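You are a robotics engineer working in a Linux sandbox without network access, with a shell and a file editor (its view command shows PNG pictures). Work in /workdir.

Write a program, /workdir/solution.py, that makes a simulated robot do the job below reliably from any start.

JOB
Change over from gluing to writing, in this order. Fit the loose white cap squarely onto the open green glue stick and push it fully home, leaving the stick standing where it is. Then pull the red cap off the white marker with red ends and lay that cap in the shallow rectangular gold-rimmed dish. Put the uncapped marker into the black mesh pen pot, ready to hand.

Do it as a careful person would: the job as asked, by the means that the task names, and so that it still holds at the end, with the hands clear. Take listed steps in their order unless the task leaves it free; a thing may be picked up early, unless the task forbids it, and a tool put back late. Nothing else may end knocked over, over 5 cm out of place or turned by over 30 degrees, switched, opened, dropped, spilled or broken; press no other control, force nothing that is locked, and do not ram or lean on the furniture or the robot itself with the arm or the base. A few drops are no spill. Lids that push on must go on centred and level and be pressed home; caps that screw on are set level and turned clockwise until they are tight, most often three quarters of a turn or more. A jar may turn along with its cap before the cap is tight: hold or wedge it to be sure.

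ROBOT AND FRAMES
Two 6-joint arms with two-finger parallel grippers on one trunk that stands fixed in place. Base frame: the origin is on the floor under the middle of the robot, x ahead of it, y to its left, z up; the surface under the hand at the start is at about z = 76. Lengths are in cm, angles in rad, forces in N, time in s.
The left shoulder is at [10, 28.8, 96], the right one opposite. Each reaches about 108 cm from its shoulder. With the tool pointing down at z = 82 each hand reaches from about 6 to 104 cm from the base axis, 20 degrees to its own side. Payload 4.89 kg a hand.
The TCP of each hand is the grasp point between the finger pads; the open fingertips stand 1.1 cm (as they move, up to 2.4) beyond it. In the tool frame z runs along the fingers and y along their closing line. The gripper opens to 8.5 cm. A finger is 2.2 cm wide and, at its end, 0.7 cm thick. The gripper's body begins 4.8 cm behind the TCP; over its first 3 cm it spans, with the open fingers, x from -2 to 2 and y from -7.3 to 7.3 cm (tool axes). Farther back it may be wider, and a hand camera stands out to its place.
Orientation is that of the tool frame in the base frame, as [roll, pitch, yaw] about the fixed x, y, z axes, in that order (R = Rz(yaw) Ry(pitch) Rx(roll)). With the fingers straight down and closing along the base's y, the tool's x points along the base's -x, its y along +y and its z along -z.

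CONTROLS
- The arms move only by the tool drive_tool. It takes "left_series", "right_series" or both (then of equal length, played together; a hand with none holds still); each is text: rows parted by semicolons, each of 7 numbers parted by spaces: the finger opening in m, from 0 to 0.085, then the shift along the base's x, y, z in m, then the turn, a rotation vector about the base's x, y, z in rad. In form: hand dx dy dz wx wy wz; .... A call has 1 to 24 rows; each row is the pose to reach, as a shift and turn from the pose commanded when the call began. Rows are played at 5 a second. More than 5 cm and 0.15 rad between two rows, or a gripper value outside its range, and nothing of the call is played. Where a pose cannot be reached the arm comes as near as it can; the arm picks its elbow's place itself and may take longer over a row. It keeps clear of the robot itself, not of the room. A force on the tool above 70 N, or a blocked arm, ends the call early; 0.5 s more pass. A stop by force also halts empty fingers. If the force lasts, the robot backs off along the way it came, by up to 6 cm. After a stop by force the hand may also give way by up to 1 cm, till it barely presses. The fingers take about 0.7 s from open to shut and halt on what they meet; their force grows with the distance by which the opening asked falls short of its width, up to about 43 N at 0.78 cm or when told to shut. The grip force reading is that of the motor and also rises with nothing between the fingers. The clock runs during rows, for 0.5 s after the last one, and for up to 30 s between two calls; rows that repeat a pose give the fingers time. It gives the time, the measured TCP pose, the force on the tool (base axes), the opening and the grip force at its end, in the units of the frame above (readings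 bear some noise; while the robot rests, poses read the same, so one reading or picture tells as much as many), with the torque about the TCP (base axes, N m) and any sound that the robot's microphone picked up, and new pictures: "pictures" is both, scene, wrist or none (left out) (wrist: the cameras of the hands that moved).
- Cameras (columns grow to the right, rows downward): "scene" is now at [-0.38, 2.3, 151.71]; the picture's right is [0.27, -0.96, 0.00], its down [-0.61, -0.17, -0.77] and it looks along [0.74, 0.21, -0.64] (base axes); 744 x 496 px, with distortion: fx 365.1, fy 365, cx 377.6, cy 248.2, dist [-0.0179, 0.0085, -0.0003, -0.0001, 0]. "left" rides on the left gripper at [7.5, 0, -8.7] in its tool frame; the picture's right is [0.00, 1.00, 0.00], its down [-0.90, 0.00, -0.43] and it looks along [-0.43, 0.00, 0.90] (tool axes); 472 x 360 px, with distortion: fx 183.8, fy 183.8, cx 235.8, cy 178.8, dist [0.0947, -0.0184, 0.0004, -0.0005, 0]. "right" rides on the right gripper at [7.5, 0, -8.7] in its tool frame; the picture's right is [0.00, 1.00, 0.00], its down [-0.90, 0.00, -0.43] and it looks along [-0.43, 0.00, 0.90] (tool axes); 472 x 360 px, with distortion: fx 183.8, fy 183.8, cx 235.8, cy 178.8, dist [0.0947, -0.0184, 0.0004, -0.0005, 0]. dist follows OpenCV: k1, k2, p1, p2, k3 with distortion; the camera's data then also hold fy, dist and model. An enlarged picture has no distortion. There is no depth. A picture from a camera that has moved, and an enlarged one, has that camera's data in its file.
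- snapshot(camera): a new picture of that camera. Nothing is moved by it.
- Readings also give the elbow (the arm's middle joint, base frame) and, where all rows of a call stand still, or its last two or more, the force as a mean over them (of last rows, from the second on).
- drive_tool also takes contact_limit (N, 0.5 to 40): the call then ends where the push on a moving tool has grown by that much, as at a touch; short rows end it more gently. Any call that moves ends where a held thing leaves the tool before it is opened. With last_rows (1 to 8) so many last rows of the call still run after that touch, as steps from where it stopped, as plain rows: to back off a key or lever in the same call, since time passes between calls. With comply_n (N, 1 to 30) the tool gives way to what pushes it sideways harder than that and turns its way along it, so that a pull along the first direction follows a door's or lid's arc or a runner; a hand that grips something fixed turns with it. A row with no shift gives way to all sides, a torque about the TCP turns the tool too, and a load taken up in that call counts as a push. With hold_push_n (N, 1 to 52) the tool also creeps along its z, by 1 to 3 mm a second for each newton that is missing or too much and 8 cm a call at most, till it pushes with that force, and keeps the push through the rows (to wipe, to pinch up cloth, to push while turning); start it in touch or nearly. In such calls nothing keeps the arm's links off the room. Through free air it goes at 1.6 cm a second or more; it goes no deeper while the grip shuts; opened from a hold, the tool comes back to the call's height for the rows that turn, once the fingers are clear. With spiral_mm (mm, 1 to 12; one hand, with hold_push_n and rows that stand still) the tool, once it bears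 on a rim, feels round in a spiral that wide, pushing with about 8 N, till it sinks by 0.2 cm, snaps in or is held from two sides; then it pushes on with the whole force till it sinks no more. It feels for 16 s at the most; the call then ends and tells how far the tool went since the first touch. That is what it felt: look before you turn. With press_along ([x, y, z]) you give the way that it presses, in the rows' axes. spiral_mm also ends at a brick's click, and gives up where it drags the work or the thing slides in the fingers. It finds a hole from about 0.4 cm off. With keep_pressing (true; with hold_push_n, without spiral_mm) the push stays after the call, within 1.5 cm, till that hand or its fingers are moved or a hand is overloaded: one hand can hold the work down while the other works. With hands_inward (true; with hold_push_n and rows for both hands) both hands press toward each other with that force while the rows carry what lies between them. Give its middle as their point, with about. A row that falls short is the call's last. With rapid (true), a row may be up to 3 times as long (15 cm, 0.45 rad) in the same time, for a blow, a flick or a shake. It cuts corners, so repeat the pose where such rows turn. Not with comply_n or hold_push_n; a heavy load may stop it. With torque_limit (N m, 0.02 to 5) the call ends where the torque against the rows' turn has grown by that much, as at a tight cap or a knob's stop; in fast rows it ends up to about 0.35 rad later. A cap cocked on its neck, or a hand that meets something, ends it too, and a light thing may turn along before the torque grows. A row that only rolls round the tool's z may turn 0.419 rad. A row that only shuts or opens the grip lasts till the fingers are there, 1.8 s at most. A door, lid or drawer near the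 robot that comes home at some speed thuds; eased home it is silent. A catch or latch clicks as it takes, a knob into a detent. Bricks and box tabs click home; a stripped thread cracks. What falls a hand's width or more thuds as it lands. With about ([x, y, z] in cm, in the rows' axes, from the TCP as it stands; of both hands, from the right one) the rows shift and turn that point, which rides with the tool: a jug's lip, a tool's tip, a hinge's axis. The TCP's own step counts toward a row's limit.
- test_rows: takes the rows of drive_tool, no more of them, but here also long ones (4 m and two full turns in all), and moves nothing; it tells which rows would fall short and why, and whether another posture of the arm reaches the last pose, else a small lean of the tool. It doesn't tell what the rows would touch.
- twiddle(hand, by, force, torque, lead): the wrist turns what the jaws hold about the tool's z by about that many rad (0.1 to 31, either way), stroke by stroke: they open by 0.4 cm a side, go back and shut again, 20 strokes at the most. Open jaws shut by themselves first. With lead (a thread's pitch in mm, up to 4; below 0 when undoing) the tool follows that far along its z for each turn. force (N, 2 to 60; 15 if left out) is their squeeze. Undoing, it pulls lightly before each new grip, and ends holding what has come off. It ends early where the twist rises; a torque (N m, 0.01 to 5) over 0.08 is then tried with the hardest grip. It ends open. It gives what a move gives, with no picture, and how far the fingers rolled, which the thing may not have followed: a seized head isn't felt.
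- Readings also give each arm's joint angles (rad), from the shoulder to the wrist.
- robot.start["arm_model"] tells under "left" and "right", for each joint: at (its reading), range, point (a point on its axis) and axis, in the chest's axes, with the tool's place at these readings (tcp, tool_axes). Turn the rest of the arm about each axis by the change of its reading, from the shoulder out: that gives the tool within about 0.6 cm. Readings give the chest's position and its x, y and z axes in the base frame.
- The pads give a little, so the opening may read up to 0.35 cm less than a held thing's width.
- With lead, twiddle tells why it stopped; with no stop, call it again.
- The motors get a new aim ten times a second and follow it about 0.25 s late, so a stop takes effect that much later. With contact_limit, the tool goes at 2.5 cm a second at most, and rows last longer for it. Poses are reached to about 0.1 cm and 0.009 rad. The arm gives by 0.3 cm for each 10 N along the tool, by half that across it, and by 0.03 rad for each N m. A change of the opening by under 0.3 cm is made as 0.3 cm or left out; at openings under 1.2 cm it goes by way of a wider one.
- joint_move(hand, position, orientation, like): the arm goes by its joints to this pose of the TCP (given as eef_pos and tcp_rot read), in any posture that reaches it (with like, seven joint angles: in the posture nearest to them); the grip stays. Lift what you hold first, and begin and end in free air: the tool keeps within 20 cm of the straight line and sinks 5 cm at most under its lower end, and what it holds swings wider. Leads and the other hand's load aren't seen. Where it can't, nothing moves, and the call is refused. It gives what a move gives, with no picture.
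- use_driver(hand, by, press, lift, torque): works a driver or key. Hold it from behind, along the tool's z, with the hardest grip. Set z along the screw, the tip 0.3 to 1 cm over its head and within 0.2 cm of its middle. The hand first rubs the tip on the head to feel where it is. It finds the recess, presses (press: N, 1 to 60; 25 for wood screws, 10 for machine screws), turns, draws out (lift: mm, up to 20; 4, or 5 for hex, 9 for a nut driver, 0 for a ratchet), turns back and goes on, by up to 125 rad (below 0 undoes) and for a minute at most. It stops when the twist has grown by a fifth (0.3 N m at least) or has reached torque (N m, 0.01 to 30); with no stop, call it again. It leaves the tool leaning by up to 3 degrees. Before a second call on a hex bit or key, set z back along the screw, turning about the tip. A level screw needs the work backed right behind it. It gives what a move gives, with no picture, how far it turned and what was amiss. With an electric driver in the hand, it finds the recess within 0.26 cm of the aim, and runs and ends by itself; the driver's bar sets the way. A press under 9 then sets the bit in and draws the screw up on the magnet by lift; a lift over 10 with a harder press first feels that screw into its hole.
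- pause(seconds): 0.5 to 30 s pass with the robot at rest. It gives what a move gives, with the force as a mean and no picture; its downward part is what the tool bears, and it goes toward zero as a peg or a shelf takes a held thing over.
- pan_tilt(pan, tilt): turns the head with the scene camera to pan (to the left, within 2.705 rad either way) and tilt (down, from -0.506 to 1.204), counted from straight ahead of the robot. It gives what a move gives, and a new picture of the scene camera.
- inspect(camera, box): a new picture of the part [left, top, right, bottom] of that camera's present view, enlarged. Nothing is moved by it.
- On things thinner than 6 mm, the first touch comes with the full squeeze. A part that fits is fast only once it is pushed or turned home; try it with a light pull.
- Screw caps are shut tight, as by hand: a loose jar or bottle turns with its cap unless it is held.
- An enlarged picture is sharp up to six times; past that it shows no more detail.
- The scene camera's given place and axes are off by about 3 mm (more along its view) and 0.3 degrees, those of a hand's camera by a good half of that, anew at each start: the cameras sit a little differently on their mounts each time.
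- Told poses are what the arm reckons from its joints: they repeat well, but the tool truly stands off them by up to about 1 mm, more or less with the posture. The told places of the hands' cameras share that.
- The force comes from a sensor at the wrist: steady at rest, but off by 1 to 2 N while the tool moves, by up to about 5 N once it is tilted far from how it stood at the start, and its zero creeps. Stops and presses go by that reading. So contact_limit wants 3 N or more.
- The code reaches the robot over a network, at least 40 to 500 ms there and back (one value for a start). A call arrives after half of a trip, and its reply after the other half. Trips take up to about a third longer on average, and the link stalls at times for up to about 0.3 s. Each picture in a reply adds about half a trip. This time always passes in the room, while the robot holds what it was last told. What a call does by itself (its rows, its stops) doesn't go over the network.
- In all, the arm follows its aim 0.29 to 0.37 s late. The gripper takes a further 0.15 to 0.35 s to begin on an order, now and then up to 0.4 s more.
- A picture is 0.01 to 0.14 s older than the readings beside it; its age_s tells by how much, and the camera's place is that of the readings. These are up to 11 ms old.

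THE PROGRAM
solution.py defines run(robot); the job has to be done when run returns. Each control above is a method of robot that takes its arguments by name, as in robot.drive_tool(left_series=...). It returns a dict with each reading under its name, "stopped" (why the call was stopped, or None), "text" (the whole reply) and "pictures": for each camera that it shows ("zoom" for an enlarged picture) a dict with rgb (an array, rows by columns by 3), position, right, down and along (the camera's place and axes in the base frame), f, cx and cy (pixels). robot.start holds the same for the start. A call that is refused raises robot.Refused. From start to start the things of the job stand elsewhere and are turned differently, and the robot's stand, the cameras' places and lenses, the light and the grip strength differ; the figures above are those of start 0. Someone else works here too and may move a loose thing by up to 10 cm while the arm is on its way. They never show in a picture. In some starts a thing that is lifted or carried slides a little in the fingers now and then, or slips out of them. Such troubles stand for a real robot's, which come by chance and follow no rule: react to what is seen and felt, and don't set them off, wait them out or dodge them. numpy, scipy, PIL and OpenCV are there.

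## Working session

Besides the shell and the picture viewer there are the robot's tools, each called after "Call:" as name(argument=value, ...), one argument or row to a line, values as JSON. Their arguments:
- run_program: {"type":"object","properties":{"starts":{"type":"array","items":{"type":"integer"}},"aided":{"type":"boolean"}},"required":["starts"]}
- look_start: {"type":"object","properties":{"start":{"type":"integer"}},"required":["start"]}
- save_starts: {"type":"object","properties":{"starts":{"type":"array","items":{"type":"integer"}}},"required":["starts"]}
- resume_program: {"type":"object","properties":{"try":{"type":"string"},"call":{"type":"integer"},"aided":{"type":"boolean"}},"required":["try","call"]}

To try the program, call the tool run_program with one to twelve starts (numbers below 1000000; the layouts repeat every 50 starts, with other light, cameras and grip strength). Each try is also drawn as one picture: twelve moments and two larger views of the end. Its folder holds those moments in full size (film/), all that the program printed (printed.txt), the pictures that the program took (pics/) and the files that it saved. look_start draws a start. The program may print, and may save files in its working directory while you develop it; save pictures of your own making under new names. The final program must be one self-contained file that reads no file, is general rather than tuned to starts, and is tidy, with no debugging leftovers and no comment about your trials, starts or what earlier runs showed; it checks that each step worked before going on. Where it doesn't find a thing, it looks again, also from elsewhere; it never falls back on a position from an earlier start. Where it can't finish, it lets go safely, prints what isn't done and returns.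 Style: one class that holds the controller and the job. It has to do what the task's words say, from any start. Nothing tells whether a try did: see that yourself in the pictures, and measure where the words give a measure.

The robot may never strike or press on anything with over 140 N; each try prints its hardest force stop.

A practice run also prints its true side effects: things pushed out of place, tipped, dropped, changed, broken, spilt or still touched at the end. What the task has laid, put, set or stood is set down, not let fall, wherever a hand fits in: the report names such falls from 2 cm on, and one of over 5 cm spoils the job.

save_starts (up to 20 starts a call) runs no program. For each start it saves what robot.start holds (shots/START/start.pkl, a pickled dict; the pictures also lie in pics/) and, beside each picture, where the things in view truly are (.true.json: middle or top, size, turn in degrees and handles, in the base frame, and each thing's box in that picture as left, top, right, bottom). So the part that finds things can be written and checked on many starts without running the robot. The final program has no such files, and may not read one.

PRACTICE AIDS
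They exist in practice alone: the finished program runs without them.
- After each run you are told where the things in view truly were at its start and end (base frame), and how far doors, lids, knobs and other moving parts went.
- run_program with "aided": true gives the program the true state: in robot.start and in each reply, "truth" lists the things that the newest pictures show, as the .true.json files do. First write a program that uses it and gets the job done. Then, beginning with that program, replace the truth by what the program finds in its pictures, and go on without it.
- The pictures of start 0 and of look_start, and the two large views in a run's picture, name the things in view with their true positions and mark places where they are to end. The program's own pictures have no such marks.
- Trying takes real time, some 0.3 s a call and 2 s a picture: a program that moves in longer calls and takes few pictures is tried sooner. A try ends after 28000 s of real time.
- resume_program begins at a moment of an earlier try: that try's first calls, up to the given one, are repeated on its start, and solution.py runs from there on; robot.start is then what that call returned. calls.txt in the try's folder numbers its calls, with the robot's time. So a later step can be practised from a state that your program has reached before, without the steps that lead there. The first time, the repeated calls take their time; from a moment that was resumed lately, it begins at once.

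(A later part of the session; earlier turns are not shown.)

```bash
cd /workdir && cat src/c_vision.py
```

```text
    # ---- seeing ----

    @staticmethod
    def tones(picture):
        """Red over green, blue over green and brightness of each pixel, as logarithms."""
        logs = np.log(cv2.GaussianBlur(picture["rgb"].astype(np.float32), (0, 0), 0.7) + 4)
        return np.dstack([logs[..., 0] - logs[..., 1], logs[..., 2] - logs[..., 1], logs.mean(axis=2)])

    @staticmethod
    def pixels(image, places):
        """An image's values at these places; zero outside of it."""
        return cv2.remap(image, np.float32(places)[:, None], None, cv2.INTER_LINEAR)[:, 0]

    def balance(self, picture):
        """The tones that grey has in this camera, at the brightness of the wooden table."""
        spots = np.array([[x, y, TABLE] for x in range(46, 110, 2) for y in range(-60, 70, 2)])
        samples = self.pixels(self.tones(picture), project(picture, spots))
        wood = np.array([0.18, -0.28, 0.0])
        for spread in (0.15, 0.08, 0.05):
            wood = np.median(samples[np.hypot(*(samples[:, :2] - wood[:2]).T) < spread], axis=0)
        return wood - [*WOOD, 0]

    def classify(self, camera, picture):
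        """Add to a picture its tones and how well each pixel matches each colour, from -1 to 1."""
        tones = self.tones(picture) - self.grey[camera].astype(np.float32)
        red, blue, light = np.moveaxis(tones, 2, 0)
        wood = np.hypot(red - WOOD[0], blue - WOOD[1]) < 0.07
        if wood.mean() > 0.15:
            light = light - np.percentile(light[wood], 60)
        tint = np.hypot(red, blue)
        scores = {"red": (red - 1.5 * np.abs(blue) - 0.3) / 0.15,
                  "teal": np.minimum(-red - 0.03 - np.maximum(blue + 0.12, 0) * 0.7, 0.12 - blue) / 0.08,
                  "pale": np.minimum((0.165 - np.hypot(red - 0.015, blue + 0.025)) / 0.04, (light + 1.1) / 0.15),
                  "grey": np.minimum((0.22 - tint) / 0.08, (light + 1.3) / 0.2),
                  "dark": np.minimum((-0.2 - light) / 0.12, (0.4 - tint) / 0.08)}
        return dict(picture, tones=tones, colours={name: np.clip(score, -1, 1) for name, score in scores.items()})

    @staticmethod
    def carried(picture, pose):
        """A camera's data, with its place and axes carried along by a pose."""
        axes = {axis: pose[1] @ picture[axis] for axis in CAMERA_AXES}
        return dict(picture, position=pose[0] + pose[1] @ picture["position"], **axes)

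    def look(self, camera, points=None):
        """A classified picture of all that a camera sees, or an enlarged one of these points."""
        if points is None:
            picture = self.call("snapshot", camera=camera)["pictures"][camera]
        else:
            view = self.head if camera == "scene" else self.carried(self.mounts[camera], self.pose(camera))
            size = np.array(view["rgb"].shape[1::-1])
            pixels = project(view, points)
            half = size / 2 * np.clip(np.max((np.ptp(pixels, axis=0) + 24) / size), 1 / 6, 0.8)
            middle = np.clip((pixels.min(axis=0) + pixels.max(axis=0)) / 2, half, size - half)
            box = [int(edge) for edge in (*(middle - half), *(middle + half))]
            picture = self.call("inspect", camera=camera, box=box)["pictures"]["zoom"]
        if camera in HANDS:
            picture = dict(picture, position=picture["position"] + self.pose(camera)[1] @ self.mount_error[camera])
        return self.classify(camera, picture)

    def calibrate(self, hand, picture):
        """How far a hand's camera sits off its told place, in the tool's frame, judged by the open fingers."""
        picture, pose = self.classify(hand, picture), self.pose(hand)
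        for blur in (0.14, 0.05):
            score = self.edge_scorer(pad_edges(), pose, picture, blur)
            pose = self.climb(score, pose, (X, Y, Z), (), 0.0, blur, 0.004)
        return (self.pose(hand)[0] - pose[0]) @ pose[1]

    @staticmethod
    def outline(name, pose):
        return np.vstack([part.outline for part in KINDS[name].parts]) @ pose[1].T + pose[0]

    @staticmethod
    def paint(image, pixels, value):
        cv2.fillConvexPoly(image, cv2.convexHull(np.round(16 * pixels).astype(np.int32)), value, cv2.LINE_8, 4)

    def match(self, name, pose, picture, hidden=()):
        """How well a thing's colours at a pose explain a picture: the score and the most that it could be."""
        p, R = pose
        eye = (picture["position"] - p) @ R
        parts = sorted(KINDS[name].parts, key=lambda part: -np.linalg.norm(part.outline.mean(axis=0) - eye))
        margins = [project(picture, part.margin @ R.T + p) for part in parts]
        outlines = [project(picture, part.outline @ R.T + p) for part in parts]
        low = np.maximum(np.vstack(margins).min(axis=0).astype(int), 0)
        high = np.minimum(np.vstack(margins).max(axis=0).astype(int) + 2, picture["rgb"].shape[1::-1])
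        if np.any(high <= low):
            return 0.0, 1.0
        labels = np.zeros((high - low)[::-1], np.uint8)
        for label, pixels in enumerate(margins + outlines + [project(picture, points) for points in hidden], 1):
            self.paint(labels, pixels - low, label)
        score, most = 0.0, 1 + 0.15 * cv2.contourArea(cv2.convexHull(np.float32(np.vstack(outlines))))
        for label, part in enumerate(parts, 1):
            colour = picture["colours"][part.colour][low[1]:high[1], low[0]:high[0]]
            inside = colour[labels == label + len(parts)]
            score += inside.sum() - 1.5 * np.maximum(colour[labels == label], 0).sum()
            most += np.abs(inside).sum()
        return 1.15 * score, most

    def edges(self, name, pose, picture, hidden):
        """Points on those edges of a thing that show, and the edges' directions, in its own frame."""
        if name == "dish":
            return strokes(list(zip(dish_rim(), np.roll(dish_rim(), -1, axis=0))))
        p, R = pose
        eye, parts, ring = (picture["position"] - p) @ R, KINDS[name].parts, circle(48)
        points, tangents = strokes([
            np.outer(part.radii, heading(azimuth(eye) + side)) + np.outer(part.heights, Z) for part in parts
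            for side in np.array([1, -1]) * np.arccos(min(1.0, part.radii[0] / np.hypot(*eye[:2])))])
        rims = [radius * ring + height * Z for part in parts for height, radius in zip(part.heights, part.radii)]
        points, tangents = np.vstack([points] + rims), np.vstack([tangents] + [np.cross(Z, ring)] * len(rims))
        rays = (eye - points) / np.linalg.norm(eye - points, axis=1, keepdims=True)
        x, y, z = np.moveaxis(points[:, None] + np.geomspace(0.05, 14, 40)[:, None] * rays[:, None], 2, 0)
        covered = sum(np.hypot(x, y) < np.interp(z, part.heights, part.radii, 0, 0) - 0.01 for part in parts)
        free = np.ones(picture["rgb"].shape[:2], np.float32)
        for other in hidden:
            self.paint(free, project(picture, other), 0)
        free = self.pixels(cv2.erode(free, np.ones((7, 7))), project(picture, points @ R.T + p))
        shown = ~covered.any(axis=1) & (free > 0.5)
        return points[shown], tangents[shown]

    def edge_scorer(self, edges, pose, picture, blur):
        """A function that tells how much evidence a picture gives for these edges at a pose near this one."""
        points, tangents = edges
        if len(points) < 10:
            return lambda _: 0.0
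        before, after = (project(picture, (points + reach * tangents) @ pose[1].T + pose[0]) for reach in (0, 0.05))
        normals = (after - before)[:, ::-1] * [1, -1] / (np.linalg.norm(after - before, axis=1, keepdims=True) + 1e-9)
        sigma = max(0.7, blur * picture["f"] / np.linalg.norm(pose[0] - picture["position"]))
        smooth = cv2.GaussianBlur(picture["tones"] * np.float32([1, 1, 0.3]), (0, 0), sigma)
        slopes = [2.5 * sigma * slope for slope in np.gradient(smooth, axis=(1, 0))]

        def score(trial):
            pixels = project(picture, points @ trial[1].T + trial[0])
            rightward, downward = (self.pixels(slope, pixels) for slope in slopes)
            across = np.linalg.norm(rightward * normals[:, :1] + downward * normals[:, 1:], axis=1)
            along = np.linalg.norm(rightward * normals[:, 1:] - downward * normals[:, :1], axis=1)
            step = np.maximum(across - along, 0)
            return np.sum(step / (step + 0.07) - 0.2)
        return score

    @staticmethod
    def climb(score, pose, shifts, turns, half, step, finest):
        """Shift a thing along the given axes, and turn it about the point half along its z, to its best score."""
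        moves = np.array([[*v, 0, 0, 0] for v in shifts] + [[0, 0, 0, *v / (half or 6.0)] for v in turns])

        def moved(amounts):
            move = amounts @ moves
            R = turn(move[3:]) @ pose[1]
            return pose[0] + move[:3] + half * (pose[1] - R)[:, 2], R

        axes = np.eye(len(moves))
        single = [sign * axis for axis in axes for sign in (1, -1)]
        double = [a * s + b * t for a, b in itertools.combinations(axes, 2) for s in (0.7, -0.7) for t in (0.7, -0.7)]
        best, value = np.zeros(len(moves)), score(pose)
        for _ in range(120):
            for ways in (single, double):
                trials = [(score(moved(best + step * way)), best + step * way) for way in ways]
                result, amounts = max(trials, key=lambda trial: trial[0], default=(value, best))
                if result > value:
                    best, value = amounts, result
                    break
            else:
                step /= 2
                if step < finest:
                    break
        return moved(best)

    def fit(self, name, pose, pictures, shifts=(X, Y), turns=(), hidden=(), guesses=()):
        """Fit a thing to pictures by its colours and its edges; gives its pose and the two scores."""
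        def colours(trial):
            return np.sum([self.match(name, trial, picture, hidden) for picture in pictures], axis=0)

        def climb(score, start, step, finest):
            return self.climb(score, start, shifts, turns, KINDS[name].length / 2, step, finest)

        def evidence(near, blur):
            scorers = [self.edge_scorer(self.edges(name, near, picture, hidden), near, picture, blur)
                       for picture in pictures]
            return lambda trial: sum(scorer(trial) for scorer in scorers)

        if guesses:
            pose = max(guesses, key=evidence(pose, 0.05))
        else:
            pose = climb(lambda trial: colours(trial)[0], pose, 0.5, 0.03)
        for blur in KINDS[name].blurs:
            score = evidence(pose, blur)
            pose = climb(score, pose, blur, blur / 10)
        return pose, np.divide(*colours(pose)), score(pose)

    def finger_outlines(self, hand):
        """Corners of the finger pads, with the rim of shade that they throw on what they hold, and of their links."""
        p, R = self.pose(hand)
        half = self.last[hand + "_width"] / 2
        pad = list(itertools.product((-1.1, 1.1), (0.85 * half, half + 0.8), (-4.0, FINGERTIP)))
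        link = [(x, y, z) for x in (-1.5, 1.5) for y, z in ((half + 0.3, -1), (half + 2.6, -1.5), (7, -7), (0.6, -6))]
        return [(np.array(corners) * [1, side, 1]) @ R.T + p for corners in (pad, link) for side in (1, -1)]

    def note_hold(self, hand, name, pose):
        """Note how a thing at this pose lies between the fingers, which centre it."""
        foot, axes = compose(inverse(self.pose(hand)), pose)
        self.held[hand] = name, (foot * [1, 0, 1], frame(axes[:, 2] * [1, 0, 1], axes[:, 0]))

    def check_marker(self, hand):
        """Follow a slide of a marker or pencil in the fingers by the borders of its red; gives how far these moved."""
        (p, R), name, (foot, axes) = self.pose(hand), self.held[hand][0], self.in_hand(hand)
        y, way, offsets = R[:, 1], axes[:, 2], steps(0.05, 70)
        up, pivot = np.cross(y, way), foot + (p + 1.8 * R[:, 2] - foot) @ way * way
        picture = self.look(hand, np.vstack([self.outline(name, (foot + side * up, axes)) for side in (-2, 2)]))
        effects, slides, likely = [np.zeros(3)], [0.0], np.array([0.4, 0.6, 0.15])
        radius = min(KINDS[name].radius, MARKER_R)
        for height, reddening in KINDS[name].borders:
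            border = foot + height * way + radius * frame(way, picture["position"] - foot)[:, 0]
            across = frame(border - picture["position"], reddening * way)[:, 0]
            lines = [project(picture, border + side * y + np.outer(offsets, across)) for side in steps(radius / 4.7, 2)]
            red = np.mean([self.pixels(picture["colours"]["red"], line) > 0 for line in lines], axis=0)
            rise = np.correlate(np.pad(np.minimum(2 * red, 1), 8, "edge"), np.sign(steps(1, 8)) / 8, "valid")
            best = np.argmax(rise * (1 - 0.1 * np.abs(offsets)))
            self.dev_seen(offsets[best], rise[best])
            if rise[best] > 0.2:
                effects.append(likely * ([up, way, np.cross(y, border - pivot)] @ across))
                slides.append(offsets[best])
        if np.abs(slides).max() < 0.33:
            return 0.0
        raised, drawn, angle = likely * np.linalg.lstsq(effects, slides, rcond=0.05)[0]
        self.note_hold(hand, name, compose((pivot + raised * up + drawn * way, turn(angle * y)), (foot - pivot, axes)))
        return np.abs(slides).max()

    def check_lid(self, hand, picture):
        """Measure how the lid lies between the fingers."""
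        foot, axes = self.in_hand(hand)
        x, _, z = self.pose(hand)[1].T
        hidden = [self.outline("stick", self.things["stick"]), *self.finger_outlines(hand)]
        guesses = [(foot + a * x + b * z, axes) for a, b in itertools.product(steps(0.05, 14), steps(0.1, 12))]
        pose, quality, evidence = self.fit("lid", (foot, axes), [picture], (x, z), (), hidden, guesses)
        if (quality < KINDS["lid"].least_match and evidence < 6) or np.linalg.norm(pose[0] - foot) > 0.55:
            raise Trouble("the lid has slid in the fingers")
        self.note_hold(hand, "lid", pose)

    def candidates(self, name, picture, zone, hidden, count):
        """A thing's likeliest poses in a zone (x from, x to, y from, y to)."""
        part = KINDS[name].parts[0]
        key, pitch = part.outline.mean(axis=0), max(min(0.8, 1.15 * KINDS[name].radius), np.ptp(part.outline[:, 0]) / 6)
        colour = picture["colours"][part.colour]
        grid = np.array(list(itertools.product(np.arange(*zone[:2], pitch), np.arange(*zone[2:], pitch), [0])))
        found = []
        for height, R in KINDS[name].postures:
            for spots in np.array_split(grid + (height + (R @ key)[2]) * Z, 4):
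                for spot in spots[self.pixels(colour, project(picture, spots)) > 0]:
                    quality = np.divide(*self.match(name, (spot - R @ key, R), picture, hidden))
                    found.append((quality, len(found), spot, R))
        kept = []
        for _, _, spot, R in sorted(found, reverse=True):
            if len(kept) < count and all(np.linalg.norm(spot - other) > 4 * pitch for other, _ in kept):
                kept.append((spot, R))
        return [(spot - R @ key, R) for spot, R in kept]

    def others(self, name, camera):
        """Outlines of the other solid things in a camera's view, whose pixels say nothing about this one."""
        known = {**self.things, **{self.held[hand][0]: self.in_hand(hand) for hand in self.held}}
        solid = [self.outline(other, pose) for other, pose in known.items() if other not in (name, "pot", "dish")]
        return solid + (self.finger_outlines(camera) if camera in HANDS else [])

    def measure(self, name, camera, pose):
        """Fit a resting thing near this pose to an enlarged picture, and note it if it matches."""
        picture, starts = self.look(camera, self.outline(name, pose)), [pose]
        if name == "lid":
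            starts = [(at_height(pose[0] + LID_H / 2 * (pose[1] - R)[:, 2], height), R) for height, R in LID_POSTURES]
        elif name == "cap" and abs(unit(picture["position"] - pose[0]) @ pose[1][:, 2]) > 0.75:
            starts.append(compose(pose, (CAP_L * Z, frame(-Z, X))))
        elif name in ("bare marker", "pencil"):
            shaft = max((part.heights for part in KINDS[name].parts), key=np.ptp)
            starts = [compose(pose, ((slide + end) * Z, axes)) for slide in steps(2.3, name == "pencil")
                      for end, axes in ((0, np.eye(3)), (sum(shaft), frame(-Z, X)))]
        fits = []
        for p, R in starts:
            shifts, turns = ((X, Y), [Z] * (name == "dish")) if abs(R[2, 2]) > 0.5 else (R.T[1:], [Z])
            fits.append(self.fit(name, (p, R), [picture], shifts, turns, self.others(name, camera)))
        # A lid or cap counts as showing its mouth only where the bore's edge is plain to see.
        doubt = {"lid": 22, "cap": 33}.get(name)
        merits = [evidence - doubt * ((picture["position"] - p) @ R[:, 2] < 0) if doubt else evidence + 150 * quality
                  for (p, R), quality, evidence in fits]
        pose, quality, evidence = fits[np.argmax(merits)]
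        self.dev_fitted(pose, quality, evidence)
        if quality < KINDS[name].least_match or evidence < KINDS[name].least_evidence:
            return False
        self.things[name] = pose
        return True

    def find(self, name, camera, zone):
        """Search a zone in a camera's view; the thin pencil shows only where that is enlarged."""
        corners = np.array(list(itertools.product(zone[:2], zone[2:], [TABLE]))) if name == "pencil" else None
        count = 10 if name in ("pot", "dish") else 4
        poses = self.candidates(name, self.look(camera, corners), zone, self.others(name, camera), count)
        return any(self.measure(name, camera, pose) for pose in poses)

    def look_from_above(self, hand, point):
        """Bring an empty hand's camera over a point, or as near to it as the arm reaches."""
        self.park(OTHER[hand])
        bearing = self.outward(hand, point)
        for pitch, back in zip(np.radians([90, 75, 60, 45, 45]), (0, 10, 19, 27, 34)):
            R = frame(heading(bearing, pitch), -heading(bearing) if pitch > 1.4 else Z)
            p = at_height(point, 96) - back * heading(bearing)
            if self.solve(hand, p, R, 0.25) is not None:
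                self.opening[hand] = 8.5
                return self.travel(hand, p, R)
        raise Trouble("the %s hand cannot look at that place" % hand)

    def locate(self, name):
        """Search for a thing with the head's camera, then with those of the empty hands; tells whether it was seen."""
        zone = (100, 142, -25, 25) if name == "dish" else (34, 116, -66, 66)
        pieces = [(x, x + 42, y, y + 44) for x in (76, 34) for y in (-22, -66, 22)] if name == "pencil" else [zone]
        before = self.things.pop(name, None)
        if (before and self.measure(name, "scene", before)) or any(self.find(name, "scene", each) for each in pieces):
            return True
        for x, y in [(112, 0)] if name == "dish" else [(58, 28), (84, 20), (84, -20), (58, -28), (56, 0)]:
            hand = "left" if y > 0 else "right"
            if not self.held:
                self.look_from_above(hand, np.array([x, y, TABLE]))
                if self.find(name, hand, zone):
                    self.park(hand)
                    return True
        return False

    def survey(self, *names):
        for hand in HANDS:
            self.park(hand)
        self.head = self.call("pan_tilt", pan=0.0, tilt=0.75)["pictures"]["scene"]
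        self.things = {name: pose for name, pose in self.things.items() if name in names}
        for name in names:
            if not self.locate(name):
                raise Trouble("the %s is not to be seen" % name)

    def spot(self, name, hand):
        """Measure a thing anew with a hand's camera, where it was or near there; tells whether it was seen."""
        zone = np.add.outer(self.things[name][0][:2], np.array([-1, 1]) * (14 + KINDS[name].length)).ravel()
        return self.measure(name, hand, self.things[name]) or self.find(name, hand, zone)

    def confirm(self, name, hand):
        """Make sure of a thing's place; gives how far it is from where it was taken to be."""
        before = self.outline(name, self.things[name])
        if not self.spot(name, hand):
            raise Trouble("the %s is no longer where it was" % name)
        return np.linalg.norm(self.outline(name, self.things[name]) - before, axis=1).max()

    def look_closely(self, name):
        hand = "left" if self.things[name][0][1] > -8 else "right"
        self.look_from_above(hand, self.things[name][0])
        self.confirm(name, hand)
        return hand
```

```bash
cd /workdir && cat src/d_grip.py src/e_glue.py src/g_run.py src/x_dev.py
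```

```text
    # ---- picking up and setting down ----

    def room_for(self, hand, pose, opening, skip=()):
        """The arm's clearance on the way down to a pose; None where it does not reach."""
        angles = [self.solve(hand, pose[0] + rise * Z, pose[1], 0.25) for rise in (0, 4, HOVER)]
        if any(q is None for q in angles):
            return None
        spheres = np.vstack([self.arm_spheres(hand, q, opening) for q in angles])
        return min(self.clearance(spheres, skip), self.clearance(spheres[spheres[:, 3] > 1.5], skip, TABLE + 0.7))

    def best_pose(self, offers, opening, skip=()):
        """Of (hand, pose, cost) offers, the hand and the pose with room enough and the least cost."""
        best = None
        for hand, pose, cost in sorted(offers, key=lambda offer: offer[2]):
            if best is not None and 2.0 - cost <= best[0]:
                break
            room = self.room_for(hand, pose, opening, skip)
            if room is not None and room > 0.1:
                merit = min(room, 2.0) - cost - 0.1 * abs(self.solve(hand, *pose)[5] - self.joints(hand)[5])
                if best is None or merit > best[0]:
                    best = merit, hand, pose
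        if best is None:
            raise Trouble("there is no room for a hand")
        return best[1:]

    @staticmethod
    def rod_grip(rod, spot, lean, side, tip_below):
        """Grip from above on a level rod, spot cm from its tail, the fingers leaning along it."""
        up, _, way = rod[1].T
        z = np.sin(lean) * way - np.cos(lean) * up
        past = (tip_below - 1.1 * abs(np.sin(lean))) / np.cos(lean)
        return rod[0] + spot * way + (past - FINGERTIP) * z, frame(z, side * way)

    def take(self, hand, name, pose):
        """Shut the fingers on a thing at this pose and note how it then lies between them."""
        if not -0.7 < self.fingers(hand, 0) - 2 * KINDS[name].radius < 0.45:
            raise Trouble("the fingers did not get the %s" % name)
        self.things.pop(name, None)
        self.note_hold(hand, name, pose)

    def release(self, hand, opening):
        self.held.pop(hand, None)
        self.fingers(hand, opening)

    def in_hand(self, hand):
        """Pose of what a hand holds."""
        return compose(self.pose(hand), self.held[hand][1])

    def tool_for(self, hand, pose):
        """Tool pose that brings what a hand holds to this pose."""
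        return compose(pose, inverse(self.held[hand][1]))

    def pick(self, name, offers, opening):
        """Pick a thing up by the best of the grips that offers() gives for where it lies; gives the hand."""
        hand, (p, R) = self.best_pose(offers(), opening, [name])
        for _ in range(4):
            self.park(OTHER[hand])
            self.opening[hand] = opening
            self.travel(hand, p + HOVER * Z, R)
            for other in list(self.things):
                if other != name and self.clearance(beads(p, p, 8, 1), set(self.things) - {other}) < 0:
                    self.spot(other, hand)
            moved, looked = self.confirm(name, hand), hand
            hand, (p, R) = self.best_pose(offers(), opening, [name])
            if moved < 2.5 and hand == looked:
                break
        else:
            raise Trouble("the %s does not stay in one place" % name)
        self.travel(hand, p + HOVER * Z, R)
        if self.move(hand, p, R, step=1.0, contact_limit=6, may_stop=True)["stopped"]:
            if self.pose(hand)[0][2] > p[2] + 0.9:
                raise Trouble("the fingers met something on the way to the %s" % name)
            self.shift(hand, 0.35 * Z)
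        self.take(hand, name, self.things[name])
        self.shift(hand, HOVER * Z, step=2.0)
        return hand

    def feel_down(self, hand, p, R, above, below):
        """Go straight down toward a pose, slowly near it, until something is felt; gives how far above it."""
        reply = self.move(hand, p + above * Z, R, step=1.0, contact_limit=5, may_stop=True)
        if not reply["stopped"]:
            reply = self.move(hand, p - below * Z, R, step=0.2, contact_limit=4, may_stop=True)
        return self.pose(hand)[0][2] - p[2] if reply["stopped"] else -np.inf

    def bare_spots(self):
        """Places that both arms reach where the head's camera saw nothing but the table's wood."""
        tones = self.classify("scene", self.head)["tones"]
        for x, y in itertools.product(range(50, 70, 4), range(-24, 40, 8)):
            around = self.pixels(tones, project(self.head, [x, y, TABLE] + np.vstack([3 * RING, 6 * RING])))
            if np.mean((np.hypot(*(around[:, :2] - WOOD).T) < 0.12) & (np.abs(around[:, 2]) < 0.35)) > 0.9:
                yield np.array([x, y, TABLE])

    def set_down(self, hand, *postures):
        """Put what a hand holds on a free spot, with the first of these axes that has room, turned as suits."""
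        name, here = self.held[hand][0], self.in_hand(hand)[0]
        kind, offers = KINDS[name], []
        for (rank, axes), spot, way in itertools.product(enumerate(postures), self.bare_spots(), RING[::2]):
            R = turn(azimuth(way) * Z) @ axes
            height = TABLE - self.outline(name, (np.zeros(3), R))[:, 2].min()
            pose = at_height(spot - kind.length / 2 * R[:, 2], height), R
            crowding = max(0, 6 + kind.length / 2 - self.clearance(beads(spot, spot, 0, 1)))
            cost = 3 * rank + 0.2 * crowding + 0.02 * np.linalg.norm(spot - here) + 0.02 * abs(spot[1])
            if name != "cap" or self.can_scoop(pose):
                offers.append((hand, self.tool_for(hand, pose), cost))
        self.place(hand, *self.best_pose(offers, 2 * kind.radius + 1.6)[1])

    def place(self, hand, p, R):
        """Lower what a hand holds to the table, which it meets at this pose of the tool, and let go."""
        name, hold = self.held[hand]
        self.travel(hand, p + 7 * Z, R)
        self.feel_down(hand, p, R, 1.2, 0.8)
        foot, axes = compose((p, R), hold)
        if name != "lid":
            foot, axes = at_height(foot, KINDS[name].postures[0][0]), frame(heading(azimuth(axes[:, 2])), Z)
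        self.things[name] = foot, axes
        self.release(hand, 2 * KINDS[name].radius + 1.6)
        self.shift(hand, HOVER * Z, step=2.0)

    def put_back(self, hand):
        """Set down what a hand holds in the posture that has the fingers steepest; a marker's tail stays raised."""
        name, (_, axes) = self.held[hand]
        way = axes[:, 2]
        down = max([np.cross(way, Y), np.cross(Y, way)] + [way, -way] * (name == "lid"), key=lambda v: v[2])
        slopes = (0.0, 0.2) if down[2] > 0.6 else (0.2, 0.35, 0.6)
        self.set_down(hand, *[frame(-down - slope * way, Y).T @ axes for slope in slopes])

    def free_hands(self, keep=()):
        """Take the hands away from whatever they are at, and set down what they hold but for the things to keep."""
        holders = list(self.held)[:1]
        for hand in HANDS:
            if hand not in holders:
                self.release(hand, min(8.5, self.last[hand + "_width"] + 2))
                self.withdraw(hand)
        for hand in holders:
            self.rise(hand)
            if self.held[hand][0] not in keep:
                self.put_back(hand)
                self.park(hand)

    # ---- the glue stick ----

    def lid_grips(self):
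        """Grips from above on a lid with its mouth down; else leaning ones, to give it a quarter turn."""
        foot, axes = self.things["lid"]
        for hand in HANDS:
            cost = 0.01 * np.linalg.norm(foot - self.shoulder(hand))
            if axes[2, 2] > 0.5:
                over_stick = self.solve(hand, self.things["stick"][0] + 18 * Z, frame(-Z, -X), 0.25)
                for way in RING:
                    yield hand, (foot + (LID_H + 0.2) * Z, frame(-Z, way)), cost + 5 * (over_stick is None)
                continue
            for back in RING if axes[2, 2] < -0.5 else [axes[:, 2]]:
                for lean, side, extra in ((0.93, Z, 0.0), (0.64, -Z, 0.8)):
                    z = -np.sin(lean) * back - np.cos(lean) * Z
                    yield hand, (foot + LID_H / 2 * axes[:, 2] + (0.5 - FINGERTIP) * z, frame(z, side)), cost + extra

    def pick_lid(self):
        """Pick the lid up with its mouth down, righting it first if need be; gives the hand."""
        for _ in range(6):
            hand = self.pick("lid", self.lid_grips, 5.0)
            axes, z = self.in_hand(hand)[1], self.pose(hand)[1][:, 2]
            if axes[2, 2] < 0.5:
                self.set_down(hand, turn(np.pi / 2 * unit(np.cross(Z, z))) @ axes)
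            elif self.solve(hand, self.things["stick"][0] + 18 * Z, frame(-Z, -X), 0.25) is None:
                self.set_down(hand, axes)
            else:
                return hand
        raise Trouble("the lid cannot be stood on its mouth")

    def aim_lid(self, hand):
        """Hold the lid over the glue, in line with the stick; gives the tool's pose with the lid on its seat."""
        for _ in range(6):
            seat = self.things["stick"][0] + SEAT * Z
            p, R = self.tool_for(hand, (seat, self.in_hand(hand)[1]))
            if np.linalg.norm(p + 6 * Z - self.pose(hand)[0]) > 3:
                offers = [(hand, self.tool_for(hand, (seat, frame(Z, way))), 0.0) for way in RING]
                _, (p, R) = self.best_pose(offers, 4.0, ["stick"])
                self.travel(hand, p + 6 * Z, R)
            else:
                self.move(hand, p + 6 * Z, R, step=1.0)
            lid, stick = self.outline("lid", self.in_hand(hand)), self.things["stick"]
            picture = self.look(hand, np.vstack([lid, self.outline("stick", stick)]))
            stick, quality, _ = self.fit("stick", stick, [picture], hidden=[lid])
            if quality < KINDS["stick"].least_match:
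                self.confirm("stick", hand)
                continue
            self.things["stick"] = stick
            self.check_lid(hand, picture)
            self.dev_aim(hand, self.in_hand(hand), stick, quality, 0)
            if np.hypot(*(stick[0] - self.in_hand(hand)[0])[:2]) < 0.2:
                return self.tool_for(hand, (stick[0] + SEAT * Z, self.in_hand(hand)[1]))
        raise Trouble("the lid does not come in line with the stick")

    def press(self, hand, force):
        self.play({hand: [self.pose(hand)] * 8}, hold_push_n=force, may_stop=True)

    def seat_lid(self, hand):
        for aside in (0 * Y, Y, -Y, X, -X):
            p, R = self.aim_lid(hand)
            height = self.feel_down(hand, p + 0.15 * R @ aside, R, 2.2, 0.6)
            self.log('touch %.2f' % height, self.last[hand + '_wrist_force'])
            if -0.6 < height < 0.6:
                break
            self.shift(hand, 4 * Z, step=1.0)
        else:
            raise Trouble("the lid does not go onto the stick")
        self.things["capped stick"] = self.things.pop("stick")
        self.heard = ""
        self.press(hand, 24)
        self.log('pushed %.2f' % (self.pose(hand)[0][2] - p[2]), self.last[hand + '_wrist_force'], self.T.get('glue stick cap', {}).get('centre'), self.T.get('glue stick', {}).get('centre'))
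        self.release(hand, 4.0)
        self.shift(hand, 6 * Z, step=1.5)
        self.confirm("capped stick", hand)

    def press_lid(self):
        """Push the lid home from above with shut fingers, and check that its top is as low as it should be."""
        hand = self.look_closely("capped stick")
        top = self.things["capped stick"][0] + (CAPPED_H + FINGERTIP) * Z
        _, (p, R) = self.best_pose([(hand, (top, frame(-Z, way)), 0.0) for way in RING], 0.0, ["capped stick"])
        self.opening[hand] = 0.0
        self.travel(hand, p + 4 * Z, R)
        height = self.feel_down(hand, p, R, 1.2, 0.5)
        if not np.isfinite(height):
            del self.things["capped stick"]
            raise Trouble("the lid is not on the stick")
        if height < 1.0:
            self.press(hand, 28)
            self.shift(hand, 1.5 * Z, step=0.5)
            height = self.feel_down(hand, p, R, 1.0, 0.5)
        self.log('top %.2f' % height)
        self.shift(hand, 5 * Z, step=1.5)
        if abs(height) > 0.2:
            raise Trouble("the lid is not home")

    def cap_glue(self):
        if "capped stick" not in self.things:
            self.survey("stick", "marker", "pot", "lid")
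            self.seat_lid(self.pick_lid())
        if "snap" not in self.heard:
            self.press_lid()

    # ---- the job ----

    def persist(self, step, keep=()):
        """Try a step until it works, clearing up after each trouble; tells whether it did."""
        for attempt in range(ATTEMPTS):
            try:
                if attempt:
                    self.free_hands(keep)
                step()
                return True
            except (Trouble, self.robot.Refused) as trouble:
                print("Trouble:", trouble)
                self.log('TROUBLE', trouble)
        return False

    def run(self):
        todo = [(self.cap_glue, "push the white cap home on the glue stick"),
                (self.uncap_marker, "lay the marker's red cap in the dish"),
                (self.stow_marker, "put the uncapped marker into the pen pot")]
        while todo and self.persist(todo[0][0], keep=("bare marker", "pencil")):
            todo.pop(0)
        if self.pencil_place and not self.persist(self.return_pencil):
            todo.append((None, "put the pencil back"))
        if not self.persist(self.free_hands):
            todo.append((None, "clear the hands"))
        print("Not done: " + "; ".join(words for _, words in todo) if todo else "Done.")

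# ---- dev ----
import pickle, time
NAMES = {'stick': 'glue stick', 'capped stick': 'glue stick', 'lid': 'glue stick cap', 'marker': 'red marker', 'bare marker': 'red marker',
         'cap': 'red marker cap', 'pot': 'pen pot', 'pencil': 'pencil', 'capped pencil': 'pencil', 'dish': 'gold-rimmed dish'}
MID = {'stick': 4.15, 'capped stick': 4.15, 'lid': 1.35, 'marker': 6.1, 'bare marker': 6.1, 'cap': 1.85, 'pot': 4.9, 'pencil': 8.6, 'capped pencil': 8.6, 'dish': -0.9}
np.set_printoptions(precision=2, suppress=True, linewidth=170)
PASSIVE = False
STATE = None
LOG = open('log.txt', 'w')
class Dev(Job):
    records = []; n = 0; T = {}; quality = 0
    def log(self, *a): print('%3d %4.0f' % (self.n, self.last['time_s']), *a, file=LOG, flush=True)
    def call(self, name, **k):
        self.states[self.n] = self.dump()
        r = Job.call(self, name, **k); self.n += 1
        if r.get('truth'): self.T = {t['name']: t for t in r['truth']}
        h = [l for l in r['text'].split('\n') if 'heard' in l]
        if r.get('stopped') or h: self.log('   ', (r.get('stopped') or '')[:90], *h)
        return r
    states = {}
    def dump(self):
        slim = lambda p: dict(p, rgb=p['rgb'].shape)
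        d = {a: b for a, b in self.__dict__.items() if a not in ('robot', 'last', 'pic', 'T')}
        d['head'] = slim(d['head']); d['mounts'] = {h: slim(m) for h, m in d['mounts'].items()}
        if 'lane_now' in d: d['lane_now'] = tuple(d['lane_now'])
        return pickle.dumps(d)
    def err(self, name, pose):
        t = self.T.get(NAMES[name])
        if t is None: return 'notruth'
        return '%s tilt %s' % (pose[0] + MID[name] * pose[1][:, 2] - t['centre'], t['tilt'])
    def look(self, camera, points=None):
        p = Job.look(self, camera, points); self.pic = p; self.cam = camera
        return p
    def keep(self, tag, **k):
        p = {a: b for a, b in self.pic.items() if a not in ('colours', 'tones')}
        p['rgb'] = cv2.imencode('.png', p['rgb'])[1]
        self.records.append(dict(tag=tag, n=self.n, pic=p, cam=self.cam, grey=self.grey, T=dict(self.T), things=dict(self.things), held=dict(self.held),
                                 last={k: v for k, v in self.last.items() if 'width' in k}, tools={h: self.pose(h) for h in HANDS}, **k))
    def keep_pair(self, pictures, lane):
        for p in pictures: self.pic = p; self.keep('pair', lane=tuple(lane), red=np.int8(100 * p['colours']['red']))
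    def fit(self, *a, **k):
        r = Job.fit(self, *a, **k); self.fitted = r; return r
    def measure(self, name, camera, pose):
        ok = Job.measure(self, name, camera, pose)
        self.log('measure', name, camera, 'q %.2f s %.0f' % self.fitted[1:], 'z', self.fitted[0][1][:, 2], '' if ok else 'REJECT', self.err(name, self.fitted[0]))
        self.keep('measure', name=name, pose=pose)
        return ok
    def take(self, hand, name, pose):
        try: Job.take(self, hand, name, pose)
        finally: self.log('take', hand, name, 'w', self.last[hand + '_width'], 'F', self.last[hand + '_grasp_force'], self.err(name, self.in_hand(hand)) if hand in self.held else '')
    def check_marker(self, hand):
        name, before = self.held[hand][0], self.in_hand(hand)
        d = Job.check_marker(self, hand); p, R = self.held[hand][1]
        self.log('hold', hand, name, 'moved %.2f q %.2f' % (d, min(s[1] for s in self.seen)), '(%.2f %.2f)' % tuple(s[0] for s in self.seen), p, 'ang %.1f' % np.degrees(np.arctan2(R[0, 2], R[2, 2])), 'err', self.err(name, self.in_hand(hand)))
        self.keep('hold', hand=hand, name=name, before=before, items=[(name, self.in_hand(hand))], hidden=())
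        return d
    def check_lid(self, hand, picture):
        before = self.in_hand(hand)
        try: Job.check_lid(self, hand, picture)
        finally:
            self.log('hold', hand, 'lid', 'moved %.2f q %.2f s %.0f' % (np.linalg.norm(self.fitted[0][0] - before[0]), *self.fitted[1:]), 'err', self.err('lid', self.fitted[0]))
            self.keep('hold', hand=hand, name='lid', before=before, items=[('lid', self.fitted[0])])
    def dev_aim(self, hand, lid, stick, a, b):
        self.keep('aim', items=[('lid', lid), ('stick', stick)]); self.log('aim %.2f %.2f' % (a, b), 'lid', self.err('lid', lid), 'stick', self.err('stick', stick), 'off', stick[0] - lid[0])
    def dev_gap(self, holder, tag):
        a = OTHER[holder]; cap, mk = compose(self.in_hand(a), (BARREL_END * Z, np.eye(3))), self.in_hand(holder)
        pic = self.look(a, np.vstack([self.outline('cap', cap), self.outline('cap', (cap[0] - 3 * cap[1][:, 2], cap[1]))]))
        self.keep('gap', items=[('cap', cap), ('bare marker', mk)], holder=holder, told=self.gap(holder))
        t = self.T; d = np.array(t['red marker cap']['centre']) - t['red marker']['centre'] if 'red marker cap' in t and 'red marker' in t else np.zeros(3)
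        self.log('gap', tag, 'told %.2f' % self.gap(holder), 'true %.2f' % (np.linalg.norm(d) - 5.3), 'w', self.last[a + '_width'], self.last[holder + '_width'])
    def dev_state(self, lane, tag, picture=False):
        h = lane.hand; p, R = self.pose(h); nib = p + R @ lane.nib
        if picture:
            self.look(h, np.vstack([at_height(lane.entry, 78) + 2 * X + 4 * RING, nib + 2 * RING])); self.keep('state', what=tag, lane=tuple(lane), items=[('bare marker', self.in_hand(h))])
        d = self.T.get('gold-rimmed dish'); c = self.T.get('red marker cap'); m = self.T.get('red marker')
        f = lambda v: '(%.1f %.1f %.2f)' % (v[0] - d['centre'][0] + 5.6, (v[1] - d['centre'][1]) * INWARD[h] + 7.9, v[2])
        self.log(tag, 'nib', f(nib), 'cap', c and '%s %s %s' % (f(c['centre']), c['tilt'], c['yaw']), 'mk', m and m['tilt'], self.err('bare marker', self.in_hand(h)) if picture else '')
    def travel(self, hand, *a, **k):
        self.slope = []; Job.travel(self, hand, *a, **k)
    def play(self, paths, *a, **k):
        for h, path in paths.items():
            if self.held.get(h, [0])[0] in ('bare marker', 'pencil') and len(path) > 15 and not getattr(self, 'laid', 0):
                s = [-np.degrees(np.arcsin((R @ self.held[h][1][1])[2, 2])) for p, R in path]
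                if max(s) > 20 and max(s) < 50: self.log('slope', min(s), max(s))
        return Job.play(self, paths, *a, **k)
    def lay_cap(self, hand):
        Job.lay_cap(self, hand); self.laid = 1
    def dev_thread(self, hand):
        cap, pen = self.things['cap'], self.in_hand(hand)
        name = self.held[hand][0]; self.look(hand, self.nib(name, pen) + 5 * RING); self.keep('thread', items=[('cap', cap), (name, pen)])
        self.log('thread', 'cap', self.err('cap', cap), 'pencil', self.err(name, pen), self.last[hand + '_wrist_force'])
    def dev_fitted(self, *f): self.fitted = f
    def dev_seen(self, *s): self.seen = getattr(self, 'seen', [s])[-1:] + [s]
    def dev_cap(self, best):
        self.keep('cap', items=[('cap', best[0])]); self.log('cap q %.2f s %.0f' % best[1:], best[0][1][:, 2], self.err('cap', best[0]))
def run(robot):
    if STATE:
        import base64
        j = Dev.__new__(Dev); j.__dict__.update(pickle.loads(base64.b64decode(STATE))); j.robot = robot; j.last = robot.start
        for p in [j.head, *j.mounts.values()]: p['rgb'] = np.zeros(p['rgb'], np.uint8)
        if hasattr(j, 'lane_now'): j.lane_now = Lane(*j.lane_now)
    else: j = Dev(robot)
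    try: j.run()
    except Exception as e:
        import traceback; j.log(traceback.format_exc()); print("EXC", e)
    finally:
        pickle.dump(j.records, open('rec.pkl', 'wb')); j.states[j.n] = j.dump(); pickle.dump(j.states, open('states.pkl', 'wb')); j.log('cpu %.0f' % time.process_time())
```

```bash
cd /workdir && sed -n 1,250p src/f_marker.py
```

```text
    # ---- the marker, from hand to hand ----

    def clash(self, one, two):
        """Whether two hands with these poses would be in each other's way."""
        hands = [self.hand_spheres(None, *pose, 3.4) for pose in (one, two)]
        return self.apart(*(spheres[spheres[:, 3] > 1.5] for spheres in hands)) < 1.1

    def rod_grips(self, name, rod):
        """Grips from above on a lying marker or pencil at this pose, and their costs."""
        spots = np.arange(5, 8.6 if name == "bare marker" else 12.1, 0.5)
        for spot, lean, side in itertools.product(spots, (0, -0.35, -0.7, 0.35, 0.5, 0.7), (1, -1)):
            cost = 0.08 * abs(spot - KINDS[name].length / 2) + max(-lean, 4 * lean) + 0.5 * (side < 0)
            yield self.rod_grip(rod, spot, lean, side, min(KINDS[name].radius, 0.6)), cost

    def giving_grips(self, name, taker, grip):
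        """Offers to pick up a rod, best those that leave this grip free for the taker."""
        for pose, cost in self.rod_grips(name, self.things[name]):
            yield OTHER[taker], pose, cost + 6 * self.clash(pose, compose(self.things[name], grip))
            yield taker, pose, cost + 6

    def meeting(self, tail_hand, visits):
        """A level pose for the marker in free air, where each hand reaches these poses in the marker's frame."""
        for z, x, y, angle in itertools.product((93, 99, 105), (56, 62, 50), (-6, 0, -12), (0.8, 1.1, 0.5)):
            marker = np.array([x, y * INWARD[tail_hand], z]), frame(heading(angle * INWARD[tail_hand]), Z)
            angles = [[self.solve(hand, *compose(marker, visit), 0.3) for visit in visits[hand]] for hand in HANDS]
            if all(q is not None and abs(q[5]) < 2.98 for q in angles[0] + angles[1]):
                arms = [np.vstack([self.arm_spheres(hand, q, 3.4) for q in qs]) for hand, qs in zip(HANDS, angles)]
                if (self.clearance(np.vstack(arms), floor=TABLE + 3) > 3
                        and self.apart(*(arm[arm[:, 3] > 1.5] for arm in arms)) > 0.8):
                    return marker
        raise Trouble("there is no place for the hands to meet")

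    def hand_over(self, giver, tail_hand, grip, *later):
        """Pass the marker to the other hand, which takes this grip; the giver is to reach the later ones."""
        taker, name = OTHER[giver], self.held[giver][0]
        away = compose(grip, (-6 * Z, np.eye(3)))
        self.check_marker(giver)
        marker = self.meeting(tail_hand, {giver: [inverse(self.held[giver][1]), *later], taker: [grip, away]})
        self.log('meeting', marker[0], marker[1][:, 2])
        self.travel(giver, *self.tool_for(giver, marker))
        if self.check_marker(giver) > 0.5:
            self.move(giver, *self.tool_for(giver, marker))
        self.opening[taker] = 3.4
        self.travel(taker, *compose(self.in_hand(giver), away))
        for _ in range(3):
            self.move(taker, *compose(self.in_hand(giver), grip), step=1.5)
            self.take(taker, name, self.in_hand(giver))
            self.check_marker(taker)
            if np.linalg.norm(self.held[taker][1][0] - inverse(grip)[0]) < (0.2 if taker == tail_hand else 0.7):
                break
            self.held[giver] = name, compose(inverse(self.pose(giver)), self.in_hand(taker))
            self.release(taker, 3.4)
        else:
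            raise Trouble("the %s hand gets no good hold of the %s" % (taker, name))
        self.release(giver, 3.4)

    @staticmethod
    def tail_grip(bite, dip):
        """Grip on a rod's last bite cm, in its own frame, with the fingers dip steeper than it."""
        R = turn(-dip * Y)
        return bite * Z - R @ [0.6, 0, FINGERTIP], R

    def take_by_tail(self, name, hand, grip):
        """Bring a lying rod into this hand, by way of the other one; gives that one's grip on a marker's cap."""
        for _ in range(3):
            giver = self.pick(name, lambda: self.giving_grips(name, hand, grip), 3.4)
            rod = self.held[giver][1]
            if giver != hand and not self.clash(inverse(rod), grip):
                cap_grip = self.rod_grip(ORIGIN, 11.5, 0, np.sign(rod[1][0, 2]), CAP_R)
                self.hand_over(giver, hand, grip, cap_grip)
                return cap_grip
            self.set_down(giver, frame(X, Z))
        raise Trouble("the %s cannot be brought into the %s hand" % (name, hand))

    def gap(self, holder):
        """How far the other hand has drawn the cap off the marker in this one."""
        tail, axes = self.in_hand(holder)
        return (self.in_hand(OTHER[holder])[0] - tail) @ axes[:, 2]

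    def pull_cap(self, holder, cap_grip):
        """Pull the cap off its seat with the free hand, and leave it hanging on the nose."""
        puller = OTHER[holder]
        self.check_marker(holder)
        marker = self.in_hand(holder)
        way = marker[1][:, 2]
        self.move(puller, *compose(marker, cap_grip), step=2.0)
        self.take(puller, "marker", marker)
        self.heard = ""
        self.shift(puller, 0.9 * way, step=0.3)
        if "pop" not in self.heard:
            raise Trouble("the cap did not come off")
        self.marker = "bare marker"
        self.held[holder] = self.marker, self.held[holder][1]
        for _ in range(6):
            if abs(GAP - self.gap(holder)) < 0.04:
                break
            self.shift(puller, (GAP - self.gap(holder)) * way)
        self.dev_gap(holder, 'after')
        self.release(puller, 3.6)
        self.withdraw(puller)

    # ---- a cap that lies on the table ----

    def scoop_offers(self, cap):
        """Tool poses that have a rod's point inside of a cap that lies so, if that points away from the arm."""
        name, hand, grip = self.carrier
        if hand in self.held and self.held[hand][0] != "cap":
            name, grip = self.held[hand][0], inverse(self.held[hand][1])
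        ahead, out = cap[1][:, 2], cap[0] - self.shoulder(hand)
        if np.hypot(*out[:2]) > 64 and ahead @ heading(azimuth(out)) > 0.93:
            for slope, roll in itertools.product((0.2, 0.28), (0, -0.2, 0.2)):
                way = heading(azimuth(ahead), slope)
                tail = cap[0] + (THREADED[name] - KINDS[name].length) * way + 0.1 * Z
                yield hand, compose((tail, turn(roll * way) @ frame(way, Z)), grip), 5 * slope + abs(roll)

    def can_scoop(self, cap):
        return any(all((self.room_for(hand, (p - back * cap[1][:, 2], R), 1.4, ["cap"]) or 0) > 1 for back in (0, 9))
                   for hand, (p, R), _ in self.scoop_offers(cap))

    def scoop_pose(self):
        """The tool's pose with the held rod in the cap, and the cap's direction."""
        cap = self.things["cap"]
        return *self.best_pose(self.scoop_offers(cap), 1.4, ["cap"])[1], cap[1][:, 2]

    def lifts_cap(self, hand):
        """Raise the held rod, point first, and tell whether the cap comes along."""
        (p, R), way = self.pose(hand), self.in_hand(hand)[1][:, 2]
        self.move(hand, p + 6 * Z, turn(1.5 * np.cross(way, heading(azimuth(way)))) @ R, step=0.8, swivel=0.04)
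        return self.carries_cap(hand)

    def unload_cap(self, hand):
        """Rest the cap that hangs on the marker on a free spot, and draw the nose out of it."""
        spots = sorted(self.bare_spots(), key=lambda spot: -spot[0] + 0.3 * np.linalg.norm(spot - self.pose(hand)[0]))
        caps = ((spot + CAP_R * Z, frame(heading(self.outward(hand, spot)), Z)) for spot in spots
                if self.clearance(beads(spot, spot, 0, 1)) > 7 and np.hypot(*(spot - self.shoulder(hand))[:2]) > 67)
        cap = next((cap for cap in caps if self.can_scoop(cap)), None)
        if cap is None:
            raise Trouble("there is no free spot for the red cap")
        self.things["cap"] = cap
        for higher in (0.2, 0.0, 0.45):
            self.check_marker(hand)
            p, R, ahead = self.scoop_pose()
            self.travel(hand, p + 6 * Z, R, step=3.0, swivel=0.1)
            self.move(hand, p + higher * Z, step=0.6)
            self.dev_thread(hand)
            self.shift(hand, -4 * ahead, step=0.4)
            self.dev_thread(hand)
            if not self.lifts_cap(hand):
                self.cap_loose = True
                return
        raise Trouble("the red cap does not come off the nose")

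    def scoop_cap(self, hand):
        """Slide the held rod's point into the lying cap and lift that."""
        for higher in (0, -0.25, 0.25):
            for _ in range(3):
                p, R, ahead = self.scoop_pose()
                self.travel(hand, p - 6 * ahead + HOVER * Z, R)
                self.check_marker(hand)
                p, R, ahead = self.scoop_pose()
                self.move(hand, p - 6 * ahead + 1.5 * Z, R, step=1.5)
                if self.confirm("cap", hand) < 1.5:
                    break
            p, R, ahead = self.scoop_pose()
            self.move(hand, p - 4 * ahead + (higher + 0.5) * Z, R, step=0.7)
            self.dev_thread(hand)
            self.move(hand, p + higher * Z, step=0.4)
            self.dev_thread(hand)
            if self.lifts_cap(hand):
                del self.things["cap"]
                return
        raise Trouble("the red cap does not go onto the point")

    def fetch_cap(self):
        """Take the carrier from the table, and with it the cap if that lies there."""
        name, hand, grip = self.carrier
        self.free_hands()
        cap = self.things.get("cap")
        self.survey("capped stick", "pot", "dish", *sorted({"bare marker", name}))
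        if cap:
            self.things["cap"] = cap
        self.cap_loose = self.locate("cap")
        if self.cap_loose and not self.can_scoop(self.things["cap"]):
            self.pick("cap", lambda: [(each, self.rod_grip(self.things["cap"], CAP_L / 2, lean, side, CAP_R - 0.1), abs(lean))
                                      for each in HANDS for lean in (0, -0.5, 0.5) for side in (1, -1)], 3.6)
            self.free_hands()
        self.take_by_tail(name, hand, grip)
        self.withdraw(OTHER[hand])
        if self.cap_loose:
            self.scoop_cap(hand)
            self.cap_loose = False

    def return_pencil(self):
        def offers():
            for (pose, cost), (home, _) in zip(*(self.rod_grips("pencil", rod) for rod in (self.things["pencil"], self.pencil_place))):
                yield from ((hand, pose, cost) for hand in HANDS if (self.room_for(hand, home, 3.4, ["pencil"]) or 0) > 0.3)

        self.free_hands()
        self.survey("capped stick", "pot", "bare marker", "pencil")
        hand = self.pick("pencil", offers, 3.4)
        self.check_marker(hand)
        self.place(hand, *self.tool_for(hand, self.pencil_place))
        if self.confirm("pencil", hand) > 3:
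            raise Trouble("the pencil is not back in its place")
        self.pencil_place = None

    # ---- the dish ----

    @staticmethod
    def nib(name, pose):
        return pose[0] + KINDS[name].length * pose[1][:, 2]

    def reach(self, lane, depth, height, aside=0.0, level=False):
        """Joint angles that bring the nib this far past the dish's rim or as near as may be, and that depth."""
        R = turn(level * lane.slope * np.cross(lane.way, Z)) @ lane.axes
        start = at_height(lane.entry + aside * INWARD[lane.hand] * np.cross(Z, lane.way), height) - R @ lane.nib
        near, far, trial, found = depth - 25, depth, depth, None
        while far - near > 0.02:
            q = self.solve(lane.hand, start + trial * lane.way, R, 0.06)
            near, far, found = (near, trial, found) if q is None else (trial, far, q)
            trial = (near + far) / 2
        if found is None:
            raise Trouble("the dish is out of reach")
        return found, near

    @staticmethod
    def stripping_height(lane, depth):
        """The nib's height at which the rod clears the dish's rim and the cap does not."""
        return DISH_RIM + lane.radius + 0.18 - depth * np.tan(lane.slope)

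    def lane_room(self, lane, angles):
        """The arm's least clearance at these joint angles, not counting the fingertips and the marker."""
        spheres = np.vstack([self.arm_spheres(lane.hand, q, 1.4) for q in angles])
        return self.clearance(spheres[spheres[:, 3] > 1.5], ["dish", "marker"], CLUTTER)

    def lane(self, hand, name, hold):
        """The best clear way into the dish's near corner for a rod held so, and its merit."""
        centre, axes = self.things["dish"]
        entry = centre + axes[:, :2] @ (np.sign([-axes[0, 0], -INWARD[hand] * axes[1, 1]]) * (DISH_HALF - [0, 2.2]))
        bearing, way, best = self.outward(hand, entry), hold[1][:, 2], (None, -np.inf)
        for slope in np.radians(np.arange(8, 23)):
            z = heading(bearing, slope + np.arcsin(way[0]))
            R = turn(-0.15 * INWARD[hand] * z) @ frame(z, Z)
            lane = Lane(hand, self.nib(name, hold), KINDS[name].radius, entry, heading(bearing), R, slope)
            height = self.stripping_height(lane, 0)
            depth = self.reach(lane, DEEP, height)[1]
            merit = min(depth, DEEP - 0.3) - max(0.26 - slope, 6 * (slope - 0.26))
            if depth > 0.3 and merit > best[1]:
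                places = [(depth, self.stripping_height(lane, depth)), (-1, height), *((-1, 83.5, v) for v in VIEWS)]
```

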